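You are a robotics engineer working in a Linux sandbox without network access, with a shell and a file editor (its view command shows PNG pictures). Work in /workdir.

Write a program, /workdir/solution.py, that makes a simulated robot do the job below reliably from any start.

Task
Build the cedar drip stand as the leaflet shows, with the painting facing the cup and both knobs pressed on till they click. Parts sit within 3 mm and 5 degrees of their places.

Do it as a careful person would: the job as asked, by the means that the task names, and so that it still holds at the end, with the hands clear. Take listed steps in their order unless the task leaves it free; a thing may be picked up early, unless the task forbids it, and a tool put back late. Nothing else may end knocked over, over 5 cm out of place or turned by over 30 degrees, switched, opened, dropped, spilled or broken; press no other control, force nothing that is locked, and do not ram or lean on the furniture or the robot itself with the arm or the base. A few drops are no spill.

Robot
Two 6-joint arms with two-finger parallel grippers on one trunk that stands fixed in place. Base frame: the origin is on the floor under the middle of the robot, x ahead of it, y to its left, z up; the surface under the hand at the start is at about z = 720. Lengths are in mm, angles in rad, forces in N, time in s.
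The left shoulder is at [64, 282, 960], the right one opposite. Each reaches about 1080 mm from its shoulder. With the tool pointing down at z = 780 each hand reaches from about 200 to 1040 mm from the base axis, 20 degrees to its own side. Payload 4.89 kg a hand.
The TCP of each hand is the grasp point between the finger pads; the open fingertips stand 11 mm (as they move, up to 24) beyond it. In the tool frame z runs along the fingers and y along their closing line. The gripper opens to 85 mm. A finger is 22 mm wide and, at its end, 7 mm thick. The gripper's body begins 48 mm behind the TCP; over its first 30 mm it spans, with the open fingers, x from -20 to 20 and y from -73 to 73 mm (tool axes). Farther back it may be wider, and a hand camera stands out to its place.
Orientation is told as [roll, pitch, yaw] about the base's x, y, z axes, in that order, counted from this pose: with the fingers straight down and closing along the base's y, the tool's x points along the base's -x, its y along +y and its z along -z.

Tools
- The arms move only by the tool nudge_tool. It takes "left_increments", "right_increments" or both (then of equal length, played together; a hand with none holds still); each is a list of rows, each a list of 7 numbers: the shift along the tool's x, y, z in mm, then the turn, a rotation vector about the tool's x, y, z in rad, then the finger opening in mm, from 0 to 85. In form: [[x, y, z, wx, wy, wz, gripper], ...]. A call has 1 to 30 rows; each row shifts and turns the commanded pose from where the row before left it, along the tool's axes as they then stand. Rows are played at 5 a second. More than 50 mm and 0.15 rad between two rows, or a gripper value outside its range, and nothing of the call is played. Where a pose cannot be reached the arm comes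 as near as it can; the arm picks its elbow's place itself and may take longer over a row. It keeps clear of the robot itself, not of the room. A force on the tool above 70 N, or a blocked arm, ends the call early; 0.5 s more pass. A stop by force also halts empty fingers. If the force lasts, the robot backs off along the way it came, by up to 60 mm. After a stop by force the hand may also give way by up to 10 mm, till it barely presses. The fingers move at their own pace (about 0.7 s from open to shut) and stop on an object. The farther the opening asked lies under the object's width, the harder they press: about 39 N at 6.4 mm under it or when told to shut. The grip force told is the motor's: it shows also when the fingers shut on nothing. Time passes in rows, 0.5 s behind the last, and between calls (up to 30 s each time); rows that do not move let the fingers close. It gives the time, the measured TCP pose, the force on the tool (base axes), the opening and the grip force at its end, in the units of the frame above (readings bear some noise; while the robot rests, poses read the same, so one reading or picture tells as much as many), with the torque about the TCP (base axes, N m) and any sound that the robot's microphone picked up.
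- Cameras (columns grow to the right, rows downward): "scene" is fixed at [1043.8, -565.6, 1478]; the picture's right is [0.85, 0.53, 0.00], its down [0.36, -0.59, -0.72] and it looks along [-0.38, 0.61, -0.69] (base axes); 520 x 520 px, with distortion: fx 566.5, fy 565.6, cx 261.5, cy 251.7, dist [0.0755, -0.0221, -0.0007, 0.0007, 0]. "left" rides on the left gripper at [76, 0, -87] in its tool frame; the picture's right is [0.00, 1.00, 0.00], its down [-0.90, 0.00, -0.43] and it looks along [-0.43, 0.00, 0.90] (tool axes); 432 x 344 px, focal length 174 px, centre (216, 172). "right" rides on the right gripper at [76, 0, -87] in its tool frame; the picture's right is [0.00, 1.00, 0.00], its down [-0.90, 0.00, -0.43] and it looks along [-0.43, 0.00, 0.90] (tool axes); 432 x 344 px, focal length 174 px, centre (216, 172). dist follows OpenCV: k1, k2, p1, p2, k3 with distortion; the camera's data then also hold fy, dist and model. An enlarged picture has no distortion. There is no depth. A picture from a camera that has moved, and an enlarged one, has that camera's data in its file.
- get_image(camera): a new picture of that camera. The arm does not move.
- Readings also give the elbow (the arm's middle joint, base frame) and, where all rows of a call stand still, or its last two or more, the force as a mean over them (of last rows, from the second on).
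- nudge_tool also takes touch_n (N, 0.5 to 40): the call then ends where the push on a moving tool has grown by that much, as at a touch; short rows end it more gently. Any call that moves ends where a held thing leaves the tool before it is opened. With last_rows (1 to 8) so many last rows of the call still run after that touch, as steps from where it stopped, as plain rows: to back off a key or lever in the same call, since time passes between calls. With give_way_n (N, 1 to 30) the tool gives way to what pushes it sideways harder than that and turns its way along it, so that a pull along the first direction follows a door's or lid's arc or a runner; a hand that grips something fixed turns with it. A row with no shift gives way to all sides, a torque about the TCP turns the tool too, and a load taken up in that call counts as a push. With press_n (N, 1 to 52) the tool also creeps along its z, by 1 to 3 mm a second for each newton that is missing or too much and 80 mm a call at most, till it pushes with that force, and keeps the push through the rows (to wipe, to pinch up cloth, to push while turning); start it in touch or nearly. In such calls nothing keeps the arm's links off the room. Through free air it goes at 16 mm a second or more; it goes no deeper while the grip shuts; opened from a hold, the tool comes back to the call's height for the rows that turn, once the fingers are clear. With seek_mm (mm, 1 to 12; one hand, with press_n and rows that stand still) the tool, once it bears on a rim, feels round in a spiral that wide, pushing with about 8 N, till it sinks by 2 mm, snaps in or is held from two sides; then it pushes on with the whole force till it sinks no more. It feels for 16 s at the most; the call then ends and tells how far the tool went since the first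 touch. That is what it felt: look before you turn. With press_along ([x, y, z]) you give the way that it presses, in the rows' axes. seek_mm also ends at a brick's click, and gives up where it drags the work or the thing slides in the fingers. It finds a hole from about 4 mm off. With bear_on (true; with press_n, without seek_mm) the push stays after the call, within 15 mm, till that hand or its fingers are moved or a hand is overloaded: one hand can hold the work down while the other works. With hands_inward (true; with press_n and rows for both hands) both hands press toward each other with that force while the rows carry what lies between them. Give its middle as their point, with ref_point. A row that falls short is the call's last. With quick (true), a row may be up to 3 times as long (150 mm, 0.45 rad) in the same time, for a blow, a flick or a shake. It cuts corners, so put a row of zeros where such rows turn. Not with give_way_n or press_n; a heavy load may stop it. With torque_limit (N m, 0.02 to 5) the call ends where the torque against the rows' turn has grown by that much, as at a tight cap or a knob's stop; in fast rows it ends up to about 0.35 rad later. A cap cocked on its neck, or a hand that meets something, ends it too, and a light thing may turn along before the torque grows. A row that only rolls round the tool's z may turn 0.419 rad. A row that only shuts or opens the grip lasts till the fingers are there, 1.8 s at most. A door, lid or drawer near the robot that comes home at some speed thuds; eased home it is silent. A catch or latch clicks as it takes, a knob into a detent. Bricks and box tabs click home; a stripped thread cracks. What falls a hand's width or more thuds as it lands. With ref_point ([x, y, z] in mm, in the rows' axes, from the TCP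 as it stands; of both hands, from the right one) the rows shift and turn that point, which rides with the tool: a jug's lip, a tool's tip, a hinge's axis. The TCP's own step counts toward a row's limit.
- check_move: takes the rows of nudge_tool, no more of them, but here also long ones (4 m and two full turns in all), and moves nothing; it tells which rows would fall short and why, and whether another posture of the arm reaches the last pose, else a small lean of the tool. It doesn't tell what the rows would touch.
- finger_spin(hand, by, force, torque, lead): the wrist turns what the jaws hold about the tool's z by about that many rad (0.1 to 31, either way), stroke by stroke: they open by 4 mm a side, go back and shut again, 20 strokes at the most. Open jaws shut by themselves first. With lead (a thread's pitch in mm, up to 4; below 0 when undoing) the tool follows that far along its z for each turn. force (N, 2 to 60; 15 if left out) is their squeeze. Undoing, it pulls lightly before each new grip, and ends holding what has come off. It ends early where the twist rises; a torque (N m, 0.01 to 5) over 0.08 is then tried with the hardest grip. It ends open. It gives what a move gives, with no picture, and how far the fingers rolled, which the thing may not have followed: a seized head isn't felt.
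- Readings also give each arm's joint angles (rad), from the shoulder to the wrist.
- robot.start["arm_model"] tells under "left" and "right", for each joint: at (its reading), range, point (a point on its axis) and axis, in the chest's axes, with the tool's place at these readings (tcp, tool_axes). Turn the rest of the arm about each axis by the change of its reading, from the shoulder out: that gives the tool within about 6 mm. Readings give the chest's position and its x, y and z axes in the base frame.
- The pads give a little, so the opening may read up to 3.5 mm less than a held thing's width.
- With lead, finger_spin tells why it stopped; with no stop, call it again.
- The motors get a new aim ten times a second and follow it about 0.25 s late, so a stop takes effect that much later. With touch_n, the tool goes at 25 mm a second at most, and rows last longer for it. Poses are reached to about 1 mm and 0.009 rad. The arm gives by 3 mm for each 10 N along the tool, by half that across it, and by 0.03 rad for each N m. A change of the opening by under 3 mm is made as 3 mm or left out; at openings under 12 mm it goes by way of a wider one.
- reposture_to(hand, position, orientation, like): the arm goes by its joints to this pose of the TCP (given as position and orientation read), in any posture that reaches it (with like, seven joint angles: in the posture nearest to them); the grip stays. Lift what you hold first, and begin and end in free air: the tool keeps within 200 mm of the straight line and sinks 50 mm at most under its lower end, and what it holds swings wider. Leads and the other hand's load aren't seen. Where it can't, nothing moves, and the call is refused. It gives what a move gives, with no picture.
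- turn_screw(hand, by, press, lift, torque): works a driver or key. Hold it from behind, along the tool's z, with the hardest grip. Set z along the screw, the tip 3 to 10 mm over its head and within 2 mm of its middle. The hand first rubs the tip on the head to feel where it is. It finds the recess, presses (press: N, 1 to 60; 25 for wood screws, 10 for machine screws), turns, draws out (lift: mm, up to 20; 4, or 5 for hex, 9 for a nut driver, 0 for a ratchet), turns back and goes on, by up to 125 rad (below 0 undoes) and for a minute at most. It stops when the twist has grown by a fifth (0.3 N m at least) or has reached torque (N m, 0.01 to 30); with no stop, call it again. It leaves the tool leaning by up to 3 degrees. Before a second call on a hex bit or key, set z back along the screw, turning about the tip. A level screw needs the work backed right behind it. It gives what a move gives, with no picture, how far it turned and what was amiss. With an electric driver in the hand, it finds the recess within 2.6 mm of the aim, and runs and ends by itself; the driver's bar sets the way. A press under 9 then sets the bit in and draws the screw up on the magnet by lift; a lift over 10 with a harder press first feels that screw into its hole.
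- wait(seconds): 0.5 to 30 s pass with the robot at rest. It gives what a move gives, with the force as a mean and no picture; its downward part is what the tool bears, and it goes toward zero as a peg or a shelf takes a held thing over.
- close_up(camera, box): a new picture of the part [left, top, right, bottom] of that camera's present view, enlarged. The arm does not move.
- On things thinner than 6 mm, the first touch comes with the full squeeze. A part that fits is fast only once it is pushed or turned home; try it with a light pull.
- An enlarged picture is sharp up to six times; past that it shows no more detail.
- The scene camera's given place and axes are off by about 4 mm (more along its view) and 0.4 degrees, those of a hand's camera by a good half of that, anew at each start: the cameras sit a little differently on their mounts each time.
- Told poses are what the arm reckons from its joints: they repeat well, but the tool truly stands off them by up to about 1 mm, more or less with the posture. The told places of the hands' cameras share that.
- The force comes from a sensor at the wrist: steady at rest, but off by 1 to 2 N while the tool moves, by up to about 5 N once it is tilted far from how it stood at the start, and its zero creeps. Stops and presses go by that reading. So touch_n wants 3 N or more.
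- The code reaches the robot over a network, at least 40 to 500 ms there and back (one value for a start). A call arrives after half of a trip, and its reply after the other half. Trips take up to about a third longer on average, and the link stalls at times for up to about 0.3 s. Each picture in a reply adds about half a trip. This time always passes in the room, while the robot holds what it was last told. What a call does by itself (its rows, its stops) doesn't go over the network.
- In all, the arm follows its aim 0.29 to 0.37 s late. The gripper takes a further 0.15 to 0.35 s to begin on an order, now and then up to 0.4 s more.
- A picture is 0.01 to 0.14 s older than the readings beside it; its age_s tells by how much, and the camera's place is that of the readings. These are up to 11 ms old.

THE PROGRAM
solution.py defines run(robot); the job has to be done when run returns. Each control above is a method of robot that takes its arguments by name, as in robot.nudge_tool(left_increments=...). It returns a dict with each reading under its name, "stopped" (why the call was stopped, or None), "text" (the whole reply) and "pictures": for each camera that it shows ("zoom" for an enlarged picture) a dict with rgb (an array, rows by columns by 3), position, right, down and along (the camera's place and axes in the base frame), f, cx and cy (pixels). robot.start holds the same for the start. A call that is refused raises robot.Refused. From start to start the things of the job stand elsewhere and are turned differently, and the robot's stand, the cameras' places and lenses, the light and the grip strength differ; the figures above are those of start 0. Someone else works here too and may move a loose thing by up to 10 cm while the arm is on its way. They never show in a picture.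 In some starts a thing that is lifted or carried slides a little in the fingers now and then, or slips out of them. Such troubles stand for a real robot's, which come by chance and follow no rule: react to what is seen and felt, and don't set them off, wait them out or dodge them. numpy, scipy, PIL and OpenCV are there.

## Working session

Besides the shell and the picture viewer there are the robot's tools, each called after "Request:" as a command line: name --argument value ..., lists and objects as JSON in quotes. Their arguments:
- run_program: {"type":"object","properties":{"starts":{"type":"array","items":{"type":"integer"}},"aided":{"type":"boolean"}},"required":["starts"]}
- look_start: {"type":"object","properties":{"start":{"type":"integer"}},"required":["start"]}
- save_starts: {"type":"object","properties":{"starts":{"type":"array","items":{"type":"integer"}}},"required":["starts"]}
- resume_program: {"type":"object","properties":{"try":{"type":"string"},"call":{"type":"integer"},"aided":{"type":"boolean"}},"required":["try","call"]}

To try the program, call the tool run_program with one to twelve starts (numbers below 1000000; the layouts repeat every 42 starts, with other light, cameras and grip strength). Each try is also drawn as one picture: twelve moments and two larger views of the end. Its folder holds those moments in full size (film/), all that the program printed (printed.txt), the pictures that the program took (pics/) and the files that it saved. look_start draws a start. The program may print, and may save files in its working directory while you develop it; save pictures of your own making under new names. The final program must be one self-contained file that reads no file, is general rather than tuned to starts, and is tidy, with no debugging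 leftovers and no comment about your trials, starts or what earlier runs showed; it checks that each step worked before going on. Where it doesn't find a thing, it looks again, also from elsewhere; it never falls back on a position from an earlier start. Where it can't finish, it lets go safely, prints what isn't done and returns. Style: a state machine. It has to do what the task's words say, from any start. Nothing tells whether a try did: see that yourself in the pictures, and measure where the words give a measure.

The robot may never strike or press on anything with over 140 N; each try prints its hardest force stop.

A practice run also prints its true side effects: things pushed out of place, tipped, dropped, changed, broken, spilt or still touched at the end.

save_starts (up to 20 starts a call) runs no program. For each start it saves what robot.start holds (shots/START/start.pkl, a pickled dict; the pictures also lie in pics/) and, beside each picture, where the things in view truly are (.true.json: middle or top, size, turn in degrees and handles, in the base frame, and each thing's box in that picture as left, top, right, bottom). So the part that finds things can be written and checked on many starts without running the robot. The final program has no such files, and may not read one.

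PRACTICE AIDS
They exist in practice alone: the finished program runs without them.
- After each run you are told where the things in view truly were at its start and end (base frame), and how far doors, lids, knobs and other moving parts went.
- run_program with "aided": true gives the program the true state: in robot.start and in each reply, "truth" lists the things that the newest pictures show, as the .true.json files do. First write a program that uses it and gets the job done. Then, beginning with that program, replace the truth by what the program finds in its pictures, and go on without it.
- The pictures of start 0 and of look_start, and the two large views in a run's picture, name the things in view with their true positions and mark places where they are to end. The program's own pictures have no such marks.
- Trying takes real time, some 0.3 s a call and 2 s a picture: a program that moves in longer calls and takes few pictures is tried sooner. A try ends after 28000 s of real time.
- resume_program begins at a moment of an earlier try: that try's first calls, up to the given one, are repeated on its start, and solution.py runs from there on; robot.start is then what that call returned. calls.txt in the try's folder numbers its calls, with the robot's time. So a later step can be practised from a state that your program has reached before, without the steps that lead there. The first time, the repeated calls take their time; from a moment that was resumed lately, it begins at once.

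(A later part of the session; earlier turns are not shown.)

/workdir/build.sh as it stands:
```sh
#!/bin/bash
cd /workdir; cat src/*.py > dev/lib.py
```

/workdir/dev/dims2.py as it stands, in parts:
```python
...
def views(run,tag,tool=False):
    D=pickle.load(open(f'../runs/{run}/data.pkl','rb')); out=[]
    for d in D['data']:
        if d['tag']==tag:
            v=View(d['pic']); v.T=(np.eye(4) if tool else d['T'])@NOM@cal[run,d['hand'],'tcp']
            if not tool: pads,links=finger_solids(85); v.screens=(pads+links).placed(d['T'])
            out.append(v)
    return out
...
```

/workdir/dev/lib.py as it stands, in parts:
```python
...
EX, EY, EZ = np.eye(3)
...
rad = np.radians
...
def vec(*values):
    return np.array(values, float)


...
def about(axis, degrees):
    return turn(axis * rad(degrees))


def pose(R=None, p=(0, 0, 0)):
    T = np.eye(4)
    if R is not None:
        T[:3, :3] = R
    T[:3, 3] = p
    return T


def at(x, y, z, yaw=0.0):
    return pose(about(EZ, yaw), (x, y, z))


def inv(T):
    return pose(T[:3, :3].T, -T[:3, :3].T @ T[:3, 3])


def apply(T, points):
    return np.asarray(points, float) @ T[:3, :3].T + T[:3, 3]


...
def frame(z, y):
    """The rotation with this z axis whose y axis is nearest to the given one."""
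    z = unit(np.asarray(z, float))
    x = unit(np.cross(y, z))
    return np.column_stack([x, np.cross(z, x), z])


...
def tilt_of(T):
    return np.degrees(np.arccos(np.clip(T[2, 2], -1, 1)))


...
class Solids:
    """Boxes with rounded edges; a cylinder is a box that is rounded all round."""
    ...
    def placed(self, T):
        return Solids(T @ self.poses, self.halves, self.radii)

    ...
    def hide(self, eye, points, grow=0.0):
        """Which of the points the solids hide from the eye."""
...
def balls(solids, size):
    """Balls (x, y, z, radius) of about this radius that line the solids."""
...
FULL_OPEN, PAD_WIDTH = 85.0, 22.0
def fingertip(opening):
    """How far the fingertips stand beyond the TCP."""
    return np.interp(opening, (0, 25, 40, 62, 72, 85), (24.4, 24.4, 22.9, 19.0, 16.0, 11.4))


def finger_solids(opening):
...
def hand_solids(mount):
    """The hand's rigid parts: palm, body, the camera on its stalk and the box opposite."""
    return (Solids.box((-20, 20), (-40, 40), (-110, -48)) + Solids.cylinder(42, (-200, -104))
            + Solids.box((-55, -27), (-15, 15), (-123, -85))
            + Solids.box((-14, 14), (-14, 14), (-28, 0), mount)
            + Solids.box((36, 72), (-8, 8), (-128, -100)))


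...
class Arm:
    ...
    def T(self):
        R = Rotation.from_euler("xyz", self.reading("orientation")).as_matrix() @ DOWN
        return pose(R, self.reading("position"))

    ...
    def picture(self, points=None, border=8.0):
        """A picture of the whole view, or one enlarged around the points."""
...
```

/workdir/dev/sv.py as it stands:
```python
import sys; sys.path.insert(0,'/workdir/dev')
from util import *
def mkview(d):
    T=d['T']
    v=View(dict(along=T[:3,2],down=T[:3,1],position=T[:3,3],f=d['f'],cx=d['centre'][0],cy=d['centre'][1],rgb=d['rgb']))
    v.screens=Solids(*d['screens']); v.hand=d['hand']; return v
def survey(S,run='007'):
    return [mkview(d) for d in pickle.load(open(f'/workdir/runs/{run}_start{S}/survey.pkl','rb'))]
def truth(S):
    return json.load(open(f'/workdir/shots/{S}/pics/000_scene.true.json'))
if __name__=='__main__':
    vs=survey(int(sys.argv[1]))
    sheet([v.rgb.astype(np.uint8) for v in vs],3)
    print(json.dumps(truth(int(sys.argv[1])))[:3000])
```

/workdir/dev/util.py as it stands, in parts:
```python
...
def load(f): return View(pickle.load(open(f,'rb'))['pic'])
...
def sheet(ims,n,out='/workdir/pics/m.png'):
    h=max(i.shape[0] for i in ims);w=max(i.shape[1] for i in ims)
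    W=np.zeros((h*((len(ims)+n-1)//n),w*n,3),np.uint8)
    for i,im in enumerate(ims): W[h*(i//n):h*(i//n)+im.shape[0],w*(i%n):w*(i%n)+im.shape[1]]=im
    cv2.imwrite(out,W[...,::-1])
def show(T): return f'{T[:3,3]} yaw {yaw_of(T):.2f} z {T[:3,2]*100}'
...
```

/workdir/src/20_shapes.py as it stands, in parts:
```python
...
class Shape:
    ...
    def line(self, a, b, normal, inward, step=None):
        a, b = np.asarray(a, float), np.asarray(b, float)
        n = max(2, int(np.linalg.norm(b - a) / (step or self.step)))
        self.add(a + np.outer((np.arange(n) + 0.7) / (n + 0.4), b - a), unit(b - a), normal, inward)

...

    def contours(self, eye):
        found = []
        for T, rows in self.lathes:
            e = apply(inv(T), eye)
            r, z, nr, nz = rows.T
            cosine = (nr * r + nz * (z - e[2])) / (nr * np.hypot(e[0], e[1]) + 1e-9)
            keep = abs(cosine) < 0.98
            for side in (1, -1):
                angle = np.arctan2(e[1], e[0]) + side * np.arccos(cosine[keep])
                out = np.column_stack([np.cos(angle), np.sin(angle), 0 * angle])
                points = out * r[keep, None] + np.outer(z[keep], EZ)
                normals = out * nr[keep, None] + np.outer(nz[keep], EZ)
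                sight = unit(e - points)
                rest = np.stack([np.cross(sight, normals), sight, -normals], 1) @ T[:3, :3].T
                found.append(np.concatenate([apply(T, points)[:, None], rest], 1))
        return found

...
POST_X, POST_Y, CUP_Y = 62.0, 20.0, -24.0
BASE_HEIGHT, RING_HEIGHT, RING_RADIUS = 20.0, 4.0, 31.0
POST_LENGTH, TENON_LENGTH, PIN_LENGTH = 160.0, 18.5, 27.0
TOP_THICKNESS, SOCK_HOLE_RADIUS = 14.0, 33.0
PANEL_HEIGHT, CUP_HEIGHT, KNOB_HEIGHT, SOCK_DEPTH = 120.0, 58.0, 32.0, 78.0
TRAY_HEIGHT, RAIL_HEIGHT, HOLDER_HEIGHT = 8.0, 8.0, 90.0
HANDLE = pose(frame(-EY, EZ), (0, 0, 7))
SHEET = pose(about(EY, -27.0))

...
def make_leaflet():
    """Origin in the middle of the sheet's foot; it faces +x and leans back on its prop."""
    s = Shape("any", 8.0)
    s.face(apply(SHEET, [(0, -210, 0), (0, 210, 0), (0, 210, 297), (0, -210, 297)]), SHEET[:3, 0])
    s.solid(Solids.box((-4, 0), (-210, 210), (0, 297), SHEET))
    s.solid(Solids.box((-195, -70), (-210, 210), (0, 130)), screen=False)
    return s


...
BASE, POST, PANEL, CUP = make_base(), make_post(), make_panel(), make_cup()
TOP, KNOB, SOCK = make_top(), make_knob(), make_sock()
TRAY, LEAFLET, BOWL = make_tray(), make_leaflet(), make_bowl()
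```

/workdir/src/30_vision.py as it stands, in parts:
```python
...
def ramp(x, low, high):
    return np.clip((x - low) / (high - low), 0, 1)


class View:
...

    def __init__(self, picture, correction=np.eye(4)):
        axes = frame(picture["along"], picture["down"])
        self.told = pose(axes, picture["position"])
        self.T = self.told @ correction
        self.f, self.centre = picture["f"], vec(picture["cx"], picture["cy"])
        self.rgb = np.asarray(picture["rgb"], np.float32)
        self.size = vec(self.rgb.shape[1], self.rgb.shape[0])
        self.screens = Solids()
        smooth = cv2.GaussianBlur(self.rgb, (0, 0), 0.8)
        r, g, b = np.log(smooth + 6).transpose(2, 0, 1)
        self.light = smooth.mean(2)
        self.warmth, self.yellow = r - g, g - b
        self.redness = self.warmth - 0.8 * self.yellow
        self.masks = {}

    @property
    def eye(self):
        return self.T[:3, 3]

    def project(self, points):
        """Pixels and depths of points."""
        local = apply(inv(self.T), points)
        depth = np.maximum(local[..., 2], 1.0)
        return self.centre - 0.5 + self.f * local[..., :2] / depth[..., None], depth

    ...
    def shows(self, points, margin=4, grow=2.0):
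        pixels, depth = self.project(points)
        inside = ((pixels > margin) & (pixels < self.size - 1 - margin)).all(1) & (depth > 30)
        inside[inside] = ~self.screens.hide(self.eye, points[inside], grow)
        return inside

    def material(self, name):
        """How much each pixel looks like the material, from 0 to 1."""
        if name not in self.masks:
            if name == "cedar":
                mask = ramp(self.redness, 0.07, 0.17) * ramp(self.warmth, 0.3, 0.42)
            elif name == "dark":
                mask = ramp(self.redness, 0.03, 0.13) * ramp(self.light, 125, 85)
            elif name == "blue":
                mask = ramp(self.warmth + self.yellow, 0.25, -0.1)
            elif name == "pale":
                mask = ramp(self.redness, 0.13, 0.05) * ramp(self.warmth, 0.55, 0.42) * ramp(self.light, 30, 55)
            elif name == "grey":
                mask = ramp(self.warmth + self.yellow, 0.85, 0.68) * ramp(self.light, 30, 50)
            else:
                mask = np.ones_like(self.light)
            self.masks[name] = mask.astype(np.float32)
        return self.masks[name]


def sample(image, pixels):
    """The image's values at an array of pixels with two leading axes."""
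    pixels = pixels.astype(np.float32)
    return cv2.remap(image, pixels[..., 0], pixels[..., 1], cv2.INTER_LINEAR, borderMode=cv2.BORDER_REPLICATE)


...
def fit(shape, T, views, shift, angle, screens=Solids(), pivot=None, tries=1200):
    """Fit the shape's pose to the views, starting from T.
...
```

View /workdir/pics/m.png

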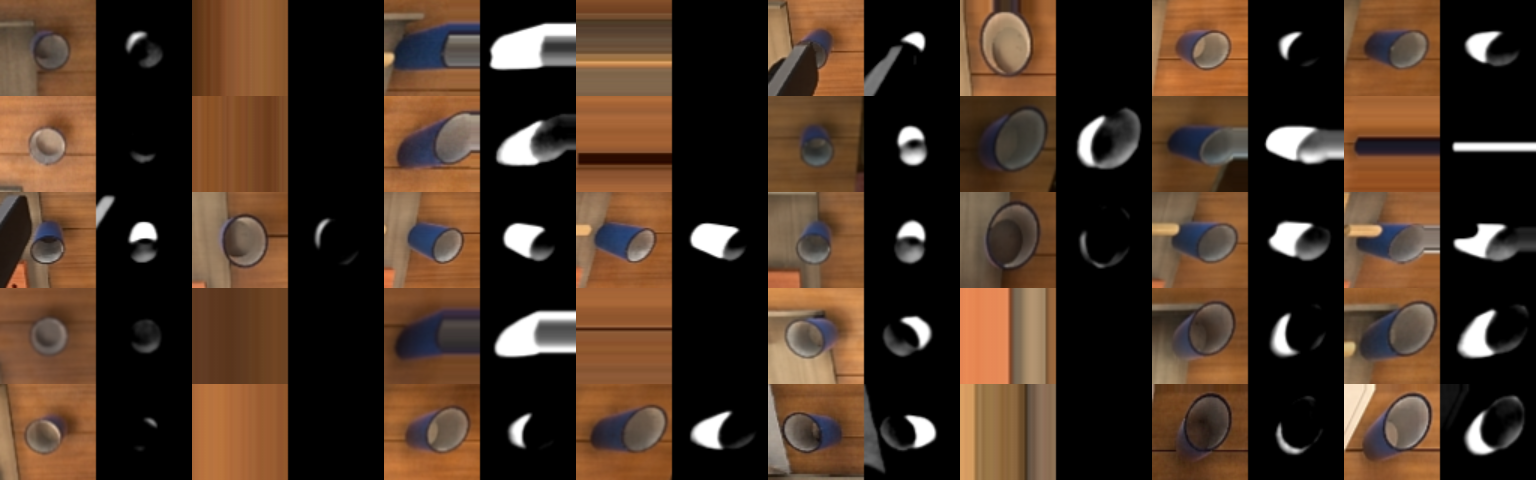

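```bash
cd /workdir && cat dev/dims2.py | head -30; cat > dev/rect.py <<'EOF'
from sv import *
ims=[]
for S in (1,3,9):
    vs=survey(S)[:6]; tr={t['name']:t for t in truth(S)['things']}
    for nm,idx,z in (('post board',(5,4),734),('sock board',(2,1),738)):
        t=tr[nm]; T=at(t['centre'][0],t['centre'][1],728,t['yaw']-90)
        f=fit(TRAY,T,vs,(6,6,1),(.2,.2,2)); print(S,nm,show(inv(T)@f.T),f.share,f.count)
        X,Y=np.meshgrid(np.arange(-170,170,1.),np.arange(140,-140,-1.)); P=apply(f.T,np.stack([X,Y,X*0+z-728],-1))
        for i in idx:
            im=sample(vs[i].rgb,vs[i].project(P)[0]).clip(0,255).astype(np.uint8)
            im[::20,::20]=(0,255,255); im[140,170]=(255,0,0); ims.append(cv2.resize(im,None,fx=1.3,fy=1.3))
    a,b=tr['post board'],tr['sock board']; O=at((a['centre'][0]+b['centre'][0])/2,(a['centre'][1]+b['centre'][1])/2,720,a['yaw']-90)
    for ang in (25,27,29):
        L=O@at(-155,0,0)
    f=fit(LEAFLET,L,vs,(6,6,2),(.5,3,1),pivot=(0,0,0)); print('  leaflet',show(inv(L)@f.T),f.share,f.count)
sheet(ims,4)
for S in range(20):
    tr={t['name']:t for t in truth(S)['things']}
    try: a,b=tr['post board'],tr['sock board']; print(S,(np.array(a['centre'][:2])+b['centre'][:2])/2,a['yaw']-90,end=' | ')
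    except KeyError: pass
EOF
cd dev && python rect.py
```

```text
from util import *
from scipy.optimize import minimize
import lib
a=np.arctan2(.43,.903)
NOM=pose(np.array([[0,1,0],[-np.cos(a),0,-np.sin(a)],[-np.sin(a),0,np.cos(a)]]).T,(76,0,-87))
cal=pickle.load(open('calib.pkl','rb'))
def views(run,tag,tool=False):
    D=pickle.load(open(f'../runs/{run}/data.pkl','rb')); out=[]
    for d in D['data']:
        if d['tag']==tag:
            v=View(d['pic']); v.T=(np.eye(4) if tool else d['T'])@NOM@cal[run,d['hand'],'tcp']
            if not tool: pads,links=finger_solids(85); v.screens=(pads+links).placed(d['T'])
            out.append(v)
    return out
if __name__=='__main__':
    s=Shape('any',1.0); y=42.5
    for k in (1,-1):
        s.line((11,k*(y+1.2),-23),(11,k*(y+1.2),5),EX,k*EY)
        s.line((11,k*(y+7),-23),(11,k*(y+7),5),EX,-k*EY)
        s.line((-11,k*y,-23),(-11,k*y,5),-k*EY,EX)
        s.line((-6,k*y,11.4),(6,k*y,11.4),-k*EY,-EZ,.5)
        s.line((11,k*(y+1.8),-26),(11,k*(y+6.4),-26),EX,EZ,.4)
        s.line((9.8,k*(y+1.8),10),(9.8,k*(y+6.4),10),EX,-EZ,.4)
    vs=views('006_start0','pad',1)+views('006_start10','pad',1)
    out={}
    for v in vs:
        t=Traces(s,np.eye(4),v,1.5,np.zeros(3),Solids()); o,w=t.match(np.zeros(6),.7)
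        # offset in mm along the inward direction
        rate=(t.slopes[:,:3]*t.samples[:,3]).sum(1)
        g={}
1 post board [-0.48  0.19 -0.5 ] yaw -0.23 z [ -0.1    0.06 100.  ] 0.7627382006639226 1165
1 sock board [-0.01  0.39 -0.44] yaw -0.25 z [ -0.02   0.16 100.  ] 0.5928228868372875 900
  leaflet [0.34 0.54 2.07] yaw -0.16 z [-4.3   0.06 99.91] 0.8514587734706037 276
3 post board [-0.54  0.16 -0.87] yaw -0.63 z [  0.02   0.05 100.  ] 0.6871991360581299 1022
3 sock board [-0.51  1.09 -0.88] yaw -0.19 z [ -0.07  -0.04 100.  ] 0.6692043019058691 949
  leaflet [0.98 2.96 0.66] yaw -0.46 z [-5.11  0.07 99.87] 0.776682738196264 336
9 post board [ 0.28 -1.08 -0.94] yaw -0.12 z [ -0.01   0.15 100.  ] 0.6978229650763238 1043
9 sock board [ 0.71 -0.8  -0.61] yaw 0.26 z [  0.06  -0.19 100.  ] 0.6525119526172931 951
  leaflet [ 2.44 -0.67  1.26] yaw -0.06 z [-5.12  0.09 99.87] 0.7861821841425637 337
0 [685.  35.] 0.0 | 1 [698.5  81. ] 1.0 | 2 [ 780.5 -118. ] -1.0 | 3 [779.5  21. ] 0.0 | 4 [746. -71.] 1.0 | 5 [685. -65.] 0.0 | 6 [793.  26.] -2.0 | 7 [835. -65.] 0.0 | 9 [780.  32.] -1.0 | 10 [685. -15.] 0.0 | 11 [756.  27.] 2.0 | 12 [735. -81.] 1.0 | 13 [ 681.5 -117. ] 1.0 | 14 [801.5 -81. ] 0.0 | 15 [726.5  88. ] -1.0 | 16 [785. -65.] 0.0 | 17 [ 691. -123.] 0.0 | 18 [685. -65.] 0.0 | 19 [ 735. -115.] 0.0 | 
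```

View /workdir/pics/m.png

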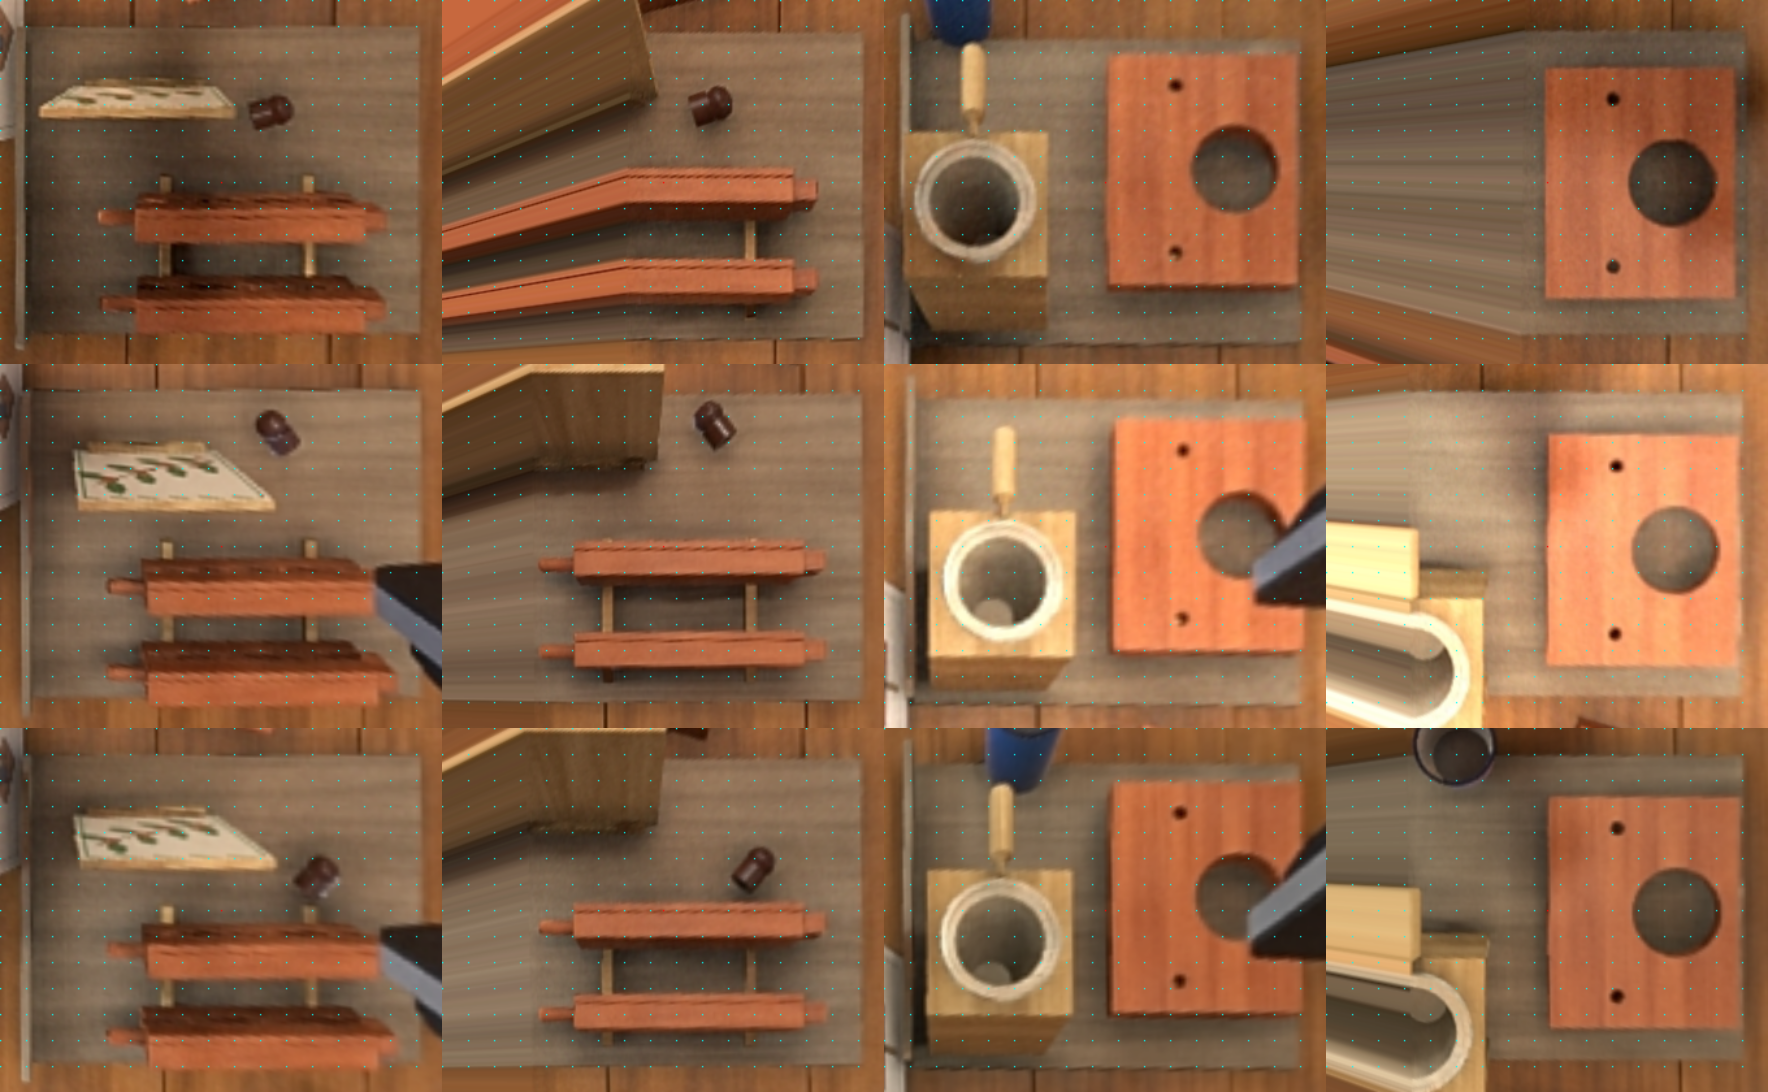

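```bash
cd /workdir && python - <<'EOF'
import re
p='src/20_shapes.py'; s=open(p).read()
s=s.replace('SHEET = pose(about(EY, -27.0))','SHEET = pose(about(EY, -30.0))')
s=s.replace('''    def contours(self, eye):''','''    def join(self, other, T):
        """Add another shape's edges and solids, placed at T."""
        samples = other.samples @ T[:3, :3].T
        samples[:, 0] += T[:3, 3]
        self.samples = np.concatenate([self.samples, samples])
        self.lathes += [(T @ own, rows) for own, rows in other.lathes]
        self.solids += other.solids.placed(T)
        self.screens += other.screens.placed(T)

    def contours(self, eye):''')
s=s.replace('(0, 210, 297), (0, -210, 297)','(0, 210, 302), (0, -210, 302)').replace('(-210, 210), (0, 297), SHEET','(-210, 210), (0, 304), SHEET')
s=s.replace('''TRAY_HEIGHT, RAIL_HEIGHT, HOLDER_HEIGHT = 8.0, 8.0, 90.0''','''TABLE, TRAY_HEIGHT, HOLDER_HEIGHT = 720.0, 8.0, 90.0''')
open(p,'w').write(s)

p='src/30_vision.py'; s=open(p).read()
s=s.replace('''    def __init__(self, picture, correction=np.eye(4)):
        axes = frame(picture["along"], picture["down"])
        self.told = pose(axes, picture["position"])
        self.T = self.told @ correction
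''','''    def __init__(self, picture, tint=(0.0, 0.0)):
        self.T = pose(frame(picture["along"], picture["down"]), picture["position"])
''')
s=s.replace('''        self.warmth, self.yellow = r - g, g - b
        self.redness = self.warmth - 0.8 * self.yellow
        self.masks = {}
''','''        self.warmth, self.yellow = r - g, g - b
        self.balance(tint)

    def balance(self, tint):
        """Take a colour cast out."""
        self.warmth, self.yellow = self.warmth - float(tint[0]), self.yellow - float(tint[1])
        self.redness = self.warmth - 0.8 * self.yellow
        self.masks = {}
''')
old=s[s.index('            elif name == "blue":'):s.index('            else:\n                mask = np.ones_like')]
s=s.replace(old,'''            elif name == "grey":
                mask = ramp(self.warmth + self.yellow, 0.85, 0.68) * ramp(self.light, 25, 45)
            elif name == "enamel":
                mask = 0.7 * ramp(self.warmth + self.yellow, 0.25, -0.1) + 0.3 * ramp(self.yellow, 0.45, 0.33)
            elif name == "wood":
                mask = ramp(self.yellow, 0.3, 0.4) * ramp(self.redness, 0.16, 0.1)
''')
s+='''

CELL = 4.0
GRID = np.stack(np.meshgrid(np.arange(300, 1164, CELL), np.arange(-760, 704, CELL)), -1)


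def colour_cast(views):
    """How far the table's wood is off its true colour in these views."""
    points = np.insert(GRID[60:-60:3, 40:160:3].reshape(-1, 2), 2, TABLE, 1)
    colours = np.vstack([sample(np.dstack([v.warmth, v.yellow, v.material("wood")]),
                                v.project(points[v.shows(points)])[0][None])[0] for v in views])
    wood = colours[colours[:, 2] > 0.5, :2]
    return np.median(wood, 0) - vec(0.44, 0.54) if len(wood) > 100 else np.zeros(2)


def level_map(views, material, z, screens=Solids()):
    """For each cell of the grid at this height, how well all views agree on the material."""
    points = np.insert(GRID, 2, z, -1)
    coarse = points[::2, ::2].reshape(-1, 3)
    total, count = np.zeros(GRID.shape[:2]), np.zeros(GRID.shape[:2])
    for view in views:
        seen = view.shows(coarse)
        seen[seen] = ~screens.hide(view.eye, coarse[seen])
        seen = seen.reshape(len(GRID) // 2, -1).repeat(2, 0).repeat(2, 1)
        total += seen * np.log(sample(view.material(material), view.project(points)[0]) + 0.08)
        count += seen
    return np.where(count > 0, np.exp(total / np.maximum(count, 1)) - 0.08, 0).astype(np.float32)


def footprints(field, solids, rest, yaws, count):
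    """The best (score, pose) at which the solids, lying as `rest`, match a level map."""
    lying = solids.placed(rest)
    half = int((np.hypot(*lying.poses[:, :2, 3].T) + np.linalg.norm(lying.halves, axis=1)).max() / CELL) + 4
    ticks = np.arange(-half, half + 1) * CELL
    points = np.insert(np.stack(np.meshgrid(ticks, ticks), -1).reshape(-1, 2), 2, 0.0, 1)
    scores = []
    for yaw in yaws:
        inside = lying.placed(at(0, 0, 0, yaw)).hide(vec(0, 0, 1e5), points).reshape(len(ticks), -1)
        around = ndimage.binary_dilation(inside, iterations=4) & ~ndimage.binary_dilation(inside)
        kernel = (inside / inside.sum() - around / around.sum()).astype(np.float32)
        scores.append(cv2.filter2D(field, -1, kernel))
    scores = np.array(scores)
    peaks = np.argwhere((scores == ndimage.maximum_filter(scores, (5, 7, 7), mode="wrap")) & (scores > 0.08))
    peaks = peaks[np.argsort(-scores[tuple(peaks.T)])[:count]]
    return [(scores[k, i, j], at(*GRID[i, j], 0, yaws[k]) @ rest) for k, i, j in peaks]
'''
open(p,'w').write(s)
EOF
cat > src/50_parts.py <<'EOF'


# ---------------------------------------------------------------- the parts

class Grasp:
    """The tool's pose in a part's frame, with the width between the pads."""

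    def __init__(self, T, width, cost, play):
        self.T, self.width, self.cost = T, width, cost
        self.opening = min(width + 2 * play, FULL_OPEN)


def grasps_at(point, toward, closing, width, depth, cost=0.0, play=8.0, low_camera=0.0):
    """A grasp, both ways round, whose pads meet the part at `point`, `depth` beyond the TCP."""
    axes = [frame(toward, side * closing) for side in (1, -1)]
    return [Grasp(pose(R, point - depth * R[:, 2]), width, cost + low_camera * R[2, 0], play) for R in axes]


def slanted(azimuth, tilt):
    """Approach and closing directions for a tool that leans from the part's z toward the azimuth."""
    R = about(EZ, azimuth)
    return R @ about(EY, tilt) @ -EZ, R @ EY


def base_grasps():
    """By the outside of the ring, with the weight hanging along the closing line."""
    return grasps_at(vec(0, CUP_Y, 1), -EZ, EY, 2 * RING_RADIUS, fingertip(2 * RING_RADIUS), play=5.0)


def post_grasps():
    found = []
    for azimuth, tilt, height, out in itertools.product((0, 90, 180, 270), (35, 45, 55, 70, 90), (130, 100), (0, 7)):
        cost = abs(tilt - 45) / 40 + out / 14 + (height - 100) / 100
        found += grasps_at(about(EZ, azimuth) @ vec(out, 0, height), *slanted(azimuth, tilt),
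                           24.0 if azimuth % 180 else 40.0, 8.0, cost, low_camera=0.4)
    return found


def panel_grasps():
    found = []
    for x, tilt in itertools.product((-16, 0, 16), (-30, -20, -10, 0, 10, 20, 30)):
        found += grasps_at(vec(x, 0, PANEL_HEIGHT), *slanted(0, tilt), 6.0, 0.0, abs(x) / 30 + abs(tilt) / 40)
    return found


def cup_grasps():
    found = []
    for azimuth, tilt in itertools.product(range(0, 360, 15), (0, 15, 30, 50, 70, 90)):
        point, depth = (vec(0, 0, 52), 6.0) if tilt < 45 else (vec(0, 0, 44), 10.0)
        found += grasps_at(point, *slanted(azimuth, tilt), 56.0, depth, abs(tilt - 15) / 50)
    return found


def top_grasps():
    """One finger in the big hole and one on the edge, at the back, a side or the front."""
    found = []
    for azimuth, edge, cost in ((90, 94.0, 0.0), (0, 85.0, 0.3), (180, 85.0, 0.3), (270, 46.0, 0.8)):
        out = about(EZ, azimuth) @ EX
        for tilt, tips in itertools.product((-24, -12, 0, 12, 24), (-2.0, 5.0)):
            inner = np.sqrt(SOCK_HOLE_RADIUS ** 2 - (11 + abs(tilt) / 8) ** 2)
            toward = about(out, tilt) @ -EZ
            point = vec(0, CUP_Y, 7) + out * (inner + edge) / 2
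            depth = fingertip(edge - inner) + (tips - 7) / np.cos(rad(tilt))
            found += grasps_at(point, toward, out, edge - inner, depth, cost + abs(tilt) / 30 + (tips + 2) / 7, 6.0)
    return found


def knob_grasps():
    found = []
    for azimuth, tilt in itertools.product(range(0, 360, 15), (0, 25, 50, 62, 75, 90, 110, 128)):
        depth = 14.0 if tilt < 45 else 20.0 - 4.0 * np.sin(rad(tilt)) ** 4
        found += grasps_at(vec(0, 0, 18), *slanted(azimuth, tilt), 23.0, depth, max(tilt - 65, 0) / 40, 7.0)
    return found


def sock_grasps():
    """Across the handle."""
    found = []
    for tilt, roll in itertools.product((-30, -15, 0, 20, 40, 60), (-50, -25, 0, 25, 50)):
        toward, closing = (about(EY, roll) @ v for v in slanted(270, tilt))
        found += grasps_at(vec(0, -70, 7), toward, closing, 14.0, 14.0, abs(tilt - 10) / 60 + abs(roll) / 50)
    return found


def corners(x, y, z):
    return np.array(list(itertools.product(x, y, z)), float)


class Kind:
    """What is known about one sort of part.

    colour  the material by which it is sought
    rests   the poses in which it can lie on a level surface at z = 0
    twins   moves of the part in its own frame that a first look cannot tell apart
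    joint   points around the piece of it that goes into the stand
    entry   how far above its seat it first meets the stand
    lift    how far it is lifted straight up from where it lies
    spins   the turns about its axis with which it fits its seat alike
    """

    def __init__(self, shape, colour, grasps, rests, twins, joint, entry, lift, spins=(0,)):
        self.shape, self.colour, self.rests, self.twins = shape, colour, rests, twins
        self.joint, self.entry, self.lift, self.spins = joint, entry, lift, spins
        self.round = len(spins) > 2
        self.grasps = sorted(grasps, key=lambda grasp: grasp.cost)
        self.balls = balls(shape.solids, 8)
        low, high = (self.balls[:, :3] - self.balls[:, 3:]).min(0), (self.balls[:, :3] + self.balls[:, 3:]).max(0)
        self.corners, self.middle = corners(*zip(low, high)), (low + high) / 2

    def levelled(self, T):
        """A round part's pose with its spin chosen so that its y axis points up where it lies."""
        if not self.round:
            return T
        return pose(frame(T[:3, 2], EZ if 25 < tilt_of(T) < 155 else EY), T[:3, 3])


def turned_about(point, R):
    return pose(R, point - R @ point)


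def on_its_side(height, tilt=90.0, spin=0.0):
    return pose(about(EX, tilt) @ about(EZ, spin), (0, 0, height))


SAME, HALF_TURN, ALL_ROUND = np.eye(4), at(0, 0, 0, 180), range(0, 360, 15)
END_FOR_END = turned_about(vec(0, 0, POST_LENGTH / 2), about(EX, 180))
KINDS = {
    "base": Kind(BASE, "cedar", base_grasps(), [at(0, 0, BASE_HEIGHT)], [SAME, HALF_TURN],
                 corners((-85, 85), (-70, 70), (0,)), 0.0, 6.0),
    "post": Kind(POST, "cedar", post_grasps(), [on_its_side(20), on_its_side(12, spin=90)],
                 [SAME, HALF_TURN, END_FOR_END, END_FOR_END @ HALF_TURN],
                 corners((-12, 12), (-20, 20), (-TENON_LENGTH, 12)), TENON_LENGTH, 50.0),
    "panel": Kind(PANEL, None, panel_grasps(), [], [SAME, HALF_TURN],
                  corners((-66, 66), (-12, 12), (0, 25)), POST_LENGTH, 35.0),
    "cup": Kind(CUP, "enamel", cup_grasps(), [SAME, on_its_side(24.7, 86.5)], [SAME],
                corners((-30, 30), (-30, 30), (0, 50)), RING_HEIGHT, 40.0, ALL_ROUND),
    "top": Kind(TOP, "cedar", top_grasps(), [SAME], [SAME],
                corners((-75, 75), (0, 40), (0, TOP_THICKNESS)), PIN_LENGTH, 35.0),
    "knob": Kind(KNOB, "dark", knob_grasps(), [SAME, on_its_side(11.2, 86.0)], [SAME],
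                 corners((-14, 14), (-14, 14), (0, KNOB_HEIGHT)), PIN_LENGTH - TOP_THICKNESS, 35.0, ALL_ROUND),
    "sock": Kind(SOCK, None, sock_grasps(), [], [at(0, 0, 0, yaw) for yaw in range(0, 360, 20)],
                 corners((-38, 38), (-88, 38), (0, 10)), SOCK_DEPTH, SOCK_DEPTH + 22),
}


class Part:
    """One part: its seat in the base's frame, where it is, and whether it is built in."""

    def __init__(self, name, kind, seat):
        self.name, self.kind, self.seat = name, KINDS[kind], seat
        self.T, self.done = None, False

    def solids(self):
        return self.kind.shape.solids.placed(self.T)


def leaflet_steps():
    """The parts in the order in which the leaflet builds them in."""
    deck = POST_LENGTH + TOP_THICKNESS
    return [Part("base", "base", SAME),
            Part("first post", "post", at(-POST_X, POST_Y, 0)),
            Part("second post", "post", at(POST_X, POST_Y, 0, 180)),
            Part("panel", "panel", at(0, POST_Y, 0)),
            Part("cup", "cup", at(0, CUP_Y, 0)),
            Part("top board", "top", at(0, 0, POST_LENGTH)),
            Part("first knob", "knob", at(-POST_X, POST_Y, deck)),
            Part("second knob", "knob", at(POST_X, POST_Y, deck)),
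            Part("sock", "sock", at(0, CUP_Y, deck))]
EOF
./build.sh; cd dev; python -c "
from lib import *
for k,v in KINDS.items(): print(k,len(v.grasps),len(v.balls),v.middle)
for o in (20,40,85):
    p,l=finger_solids(o); print(len(balls(p,2.5)),len(balls(l,7)))
print(len(balls(hand_solids(at(76,0,-87)),14)))
import pickle
st=pickle.load(open('../shots/1/start.pkl','rb')); print(st.keys())
"; cat ../runs/007_start1/calls.txt | head -20
```

```text
base 2 344 [ 0.  0. -8.]
post 160 141 [ 0.    0.   84.25]
panel 42 100 [ 0.  0. 60.]
cup 288 110 [ 0.  0. 29.]
top 80 130 [0. 0. 7.]
knob 384 12 [ 0.  0. 16.]
sock 60 175 [  0. -25. -32.]
368 188
368 188
368 160
101
dict_keys(['stopped', 'text', 'clock', 'left_position', 'left_orientation', 'left_ft_force', 'left_ft_torque', 'left_opening', 'left_finger_force', 'left_joint angles', 'left_elbow', 'right_position', 'right_orientation', 'right_ft_force', 'right_ft_torque', 'right_opening', 'right_finger_force', 'right_joint angles', 'right_elbow', 'chest position', 'chest axes', 'pictures', 'arm_model'])
1 1.1 s nudge_tool
2 2.7 s nudge_tool
3 3.6 s nudge_tool
4 6.7 s nudge_tool
5 7.9 s nudge_tool
6 8.1 s get_image
7 11.8 s nudge_tool
8 11.9 s close_up
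9 12.2 s close_up
10 12.4 s get_image
11 15.7 s nudge_tool
12 15.8 s get_image
13 21.1 s nudge_tool
14 22.3 s nudge_tool
15 22.4 s get_image
16 26.1 s nudge_tool
17 26.2 s close_up
18 26.4 s close_up
19 26.7 s get_image
20 30.0 s nudge_tool
```

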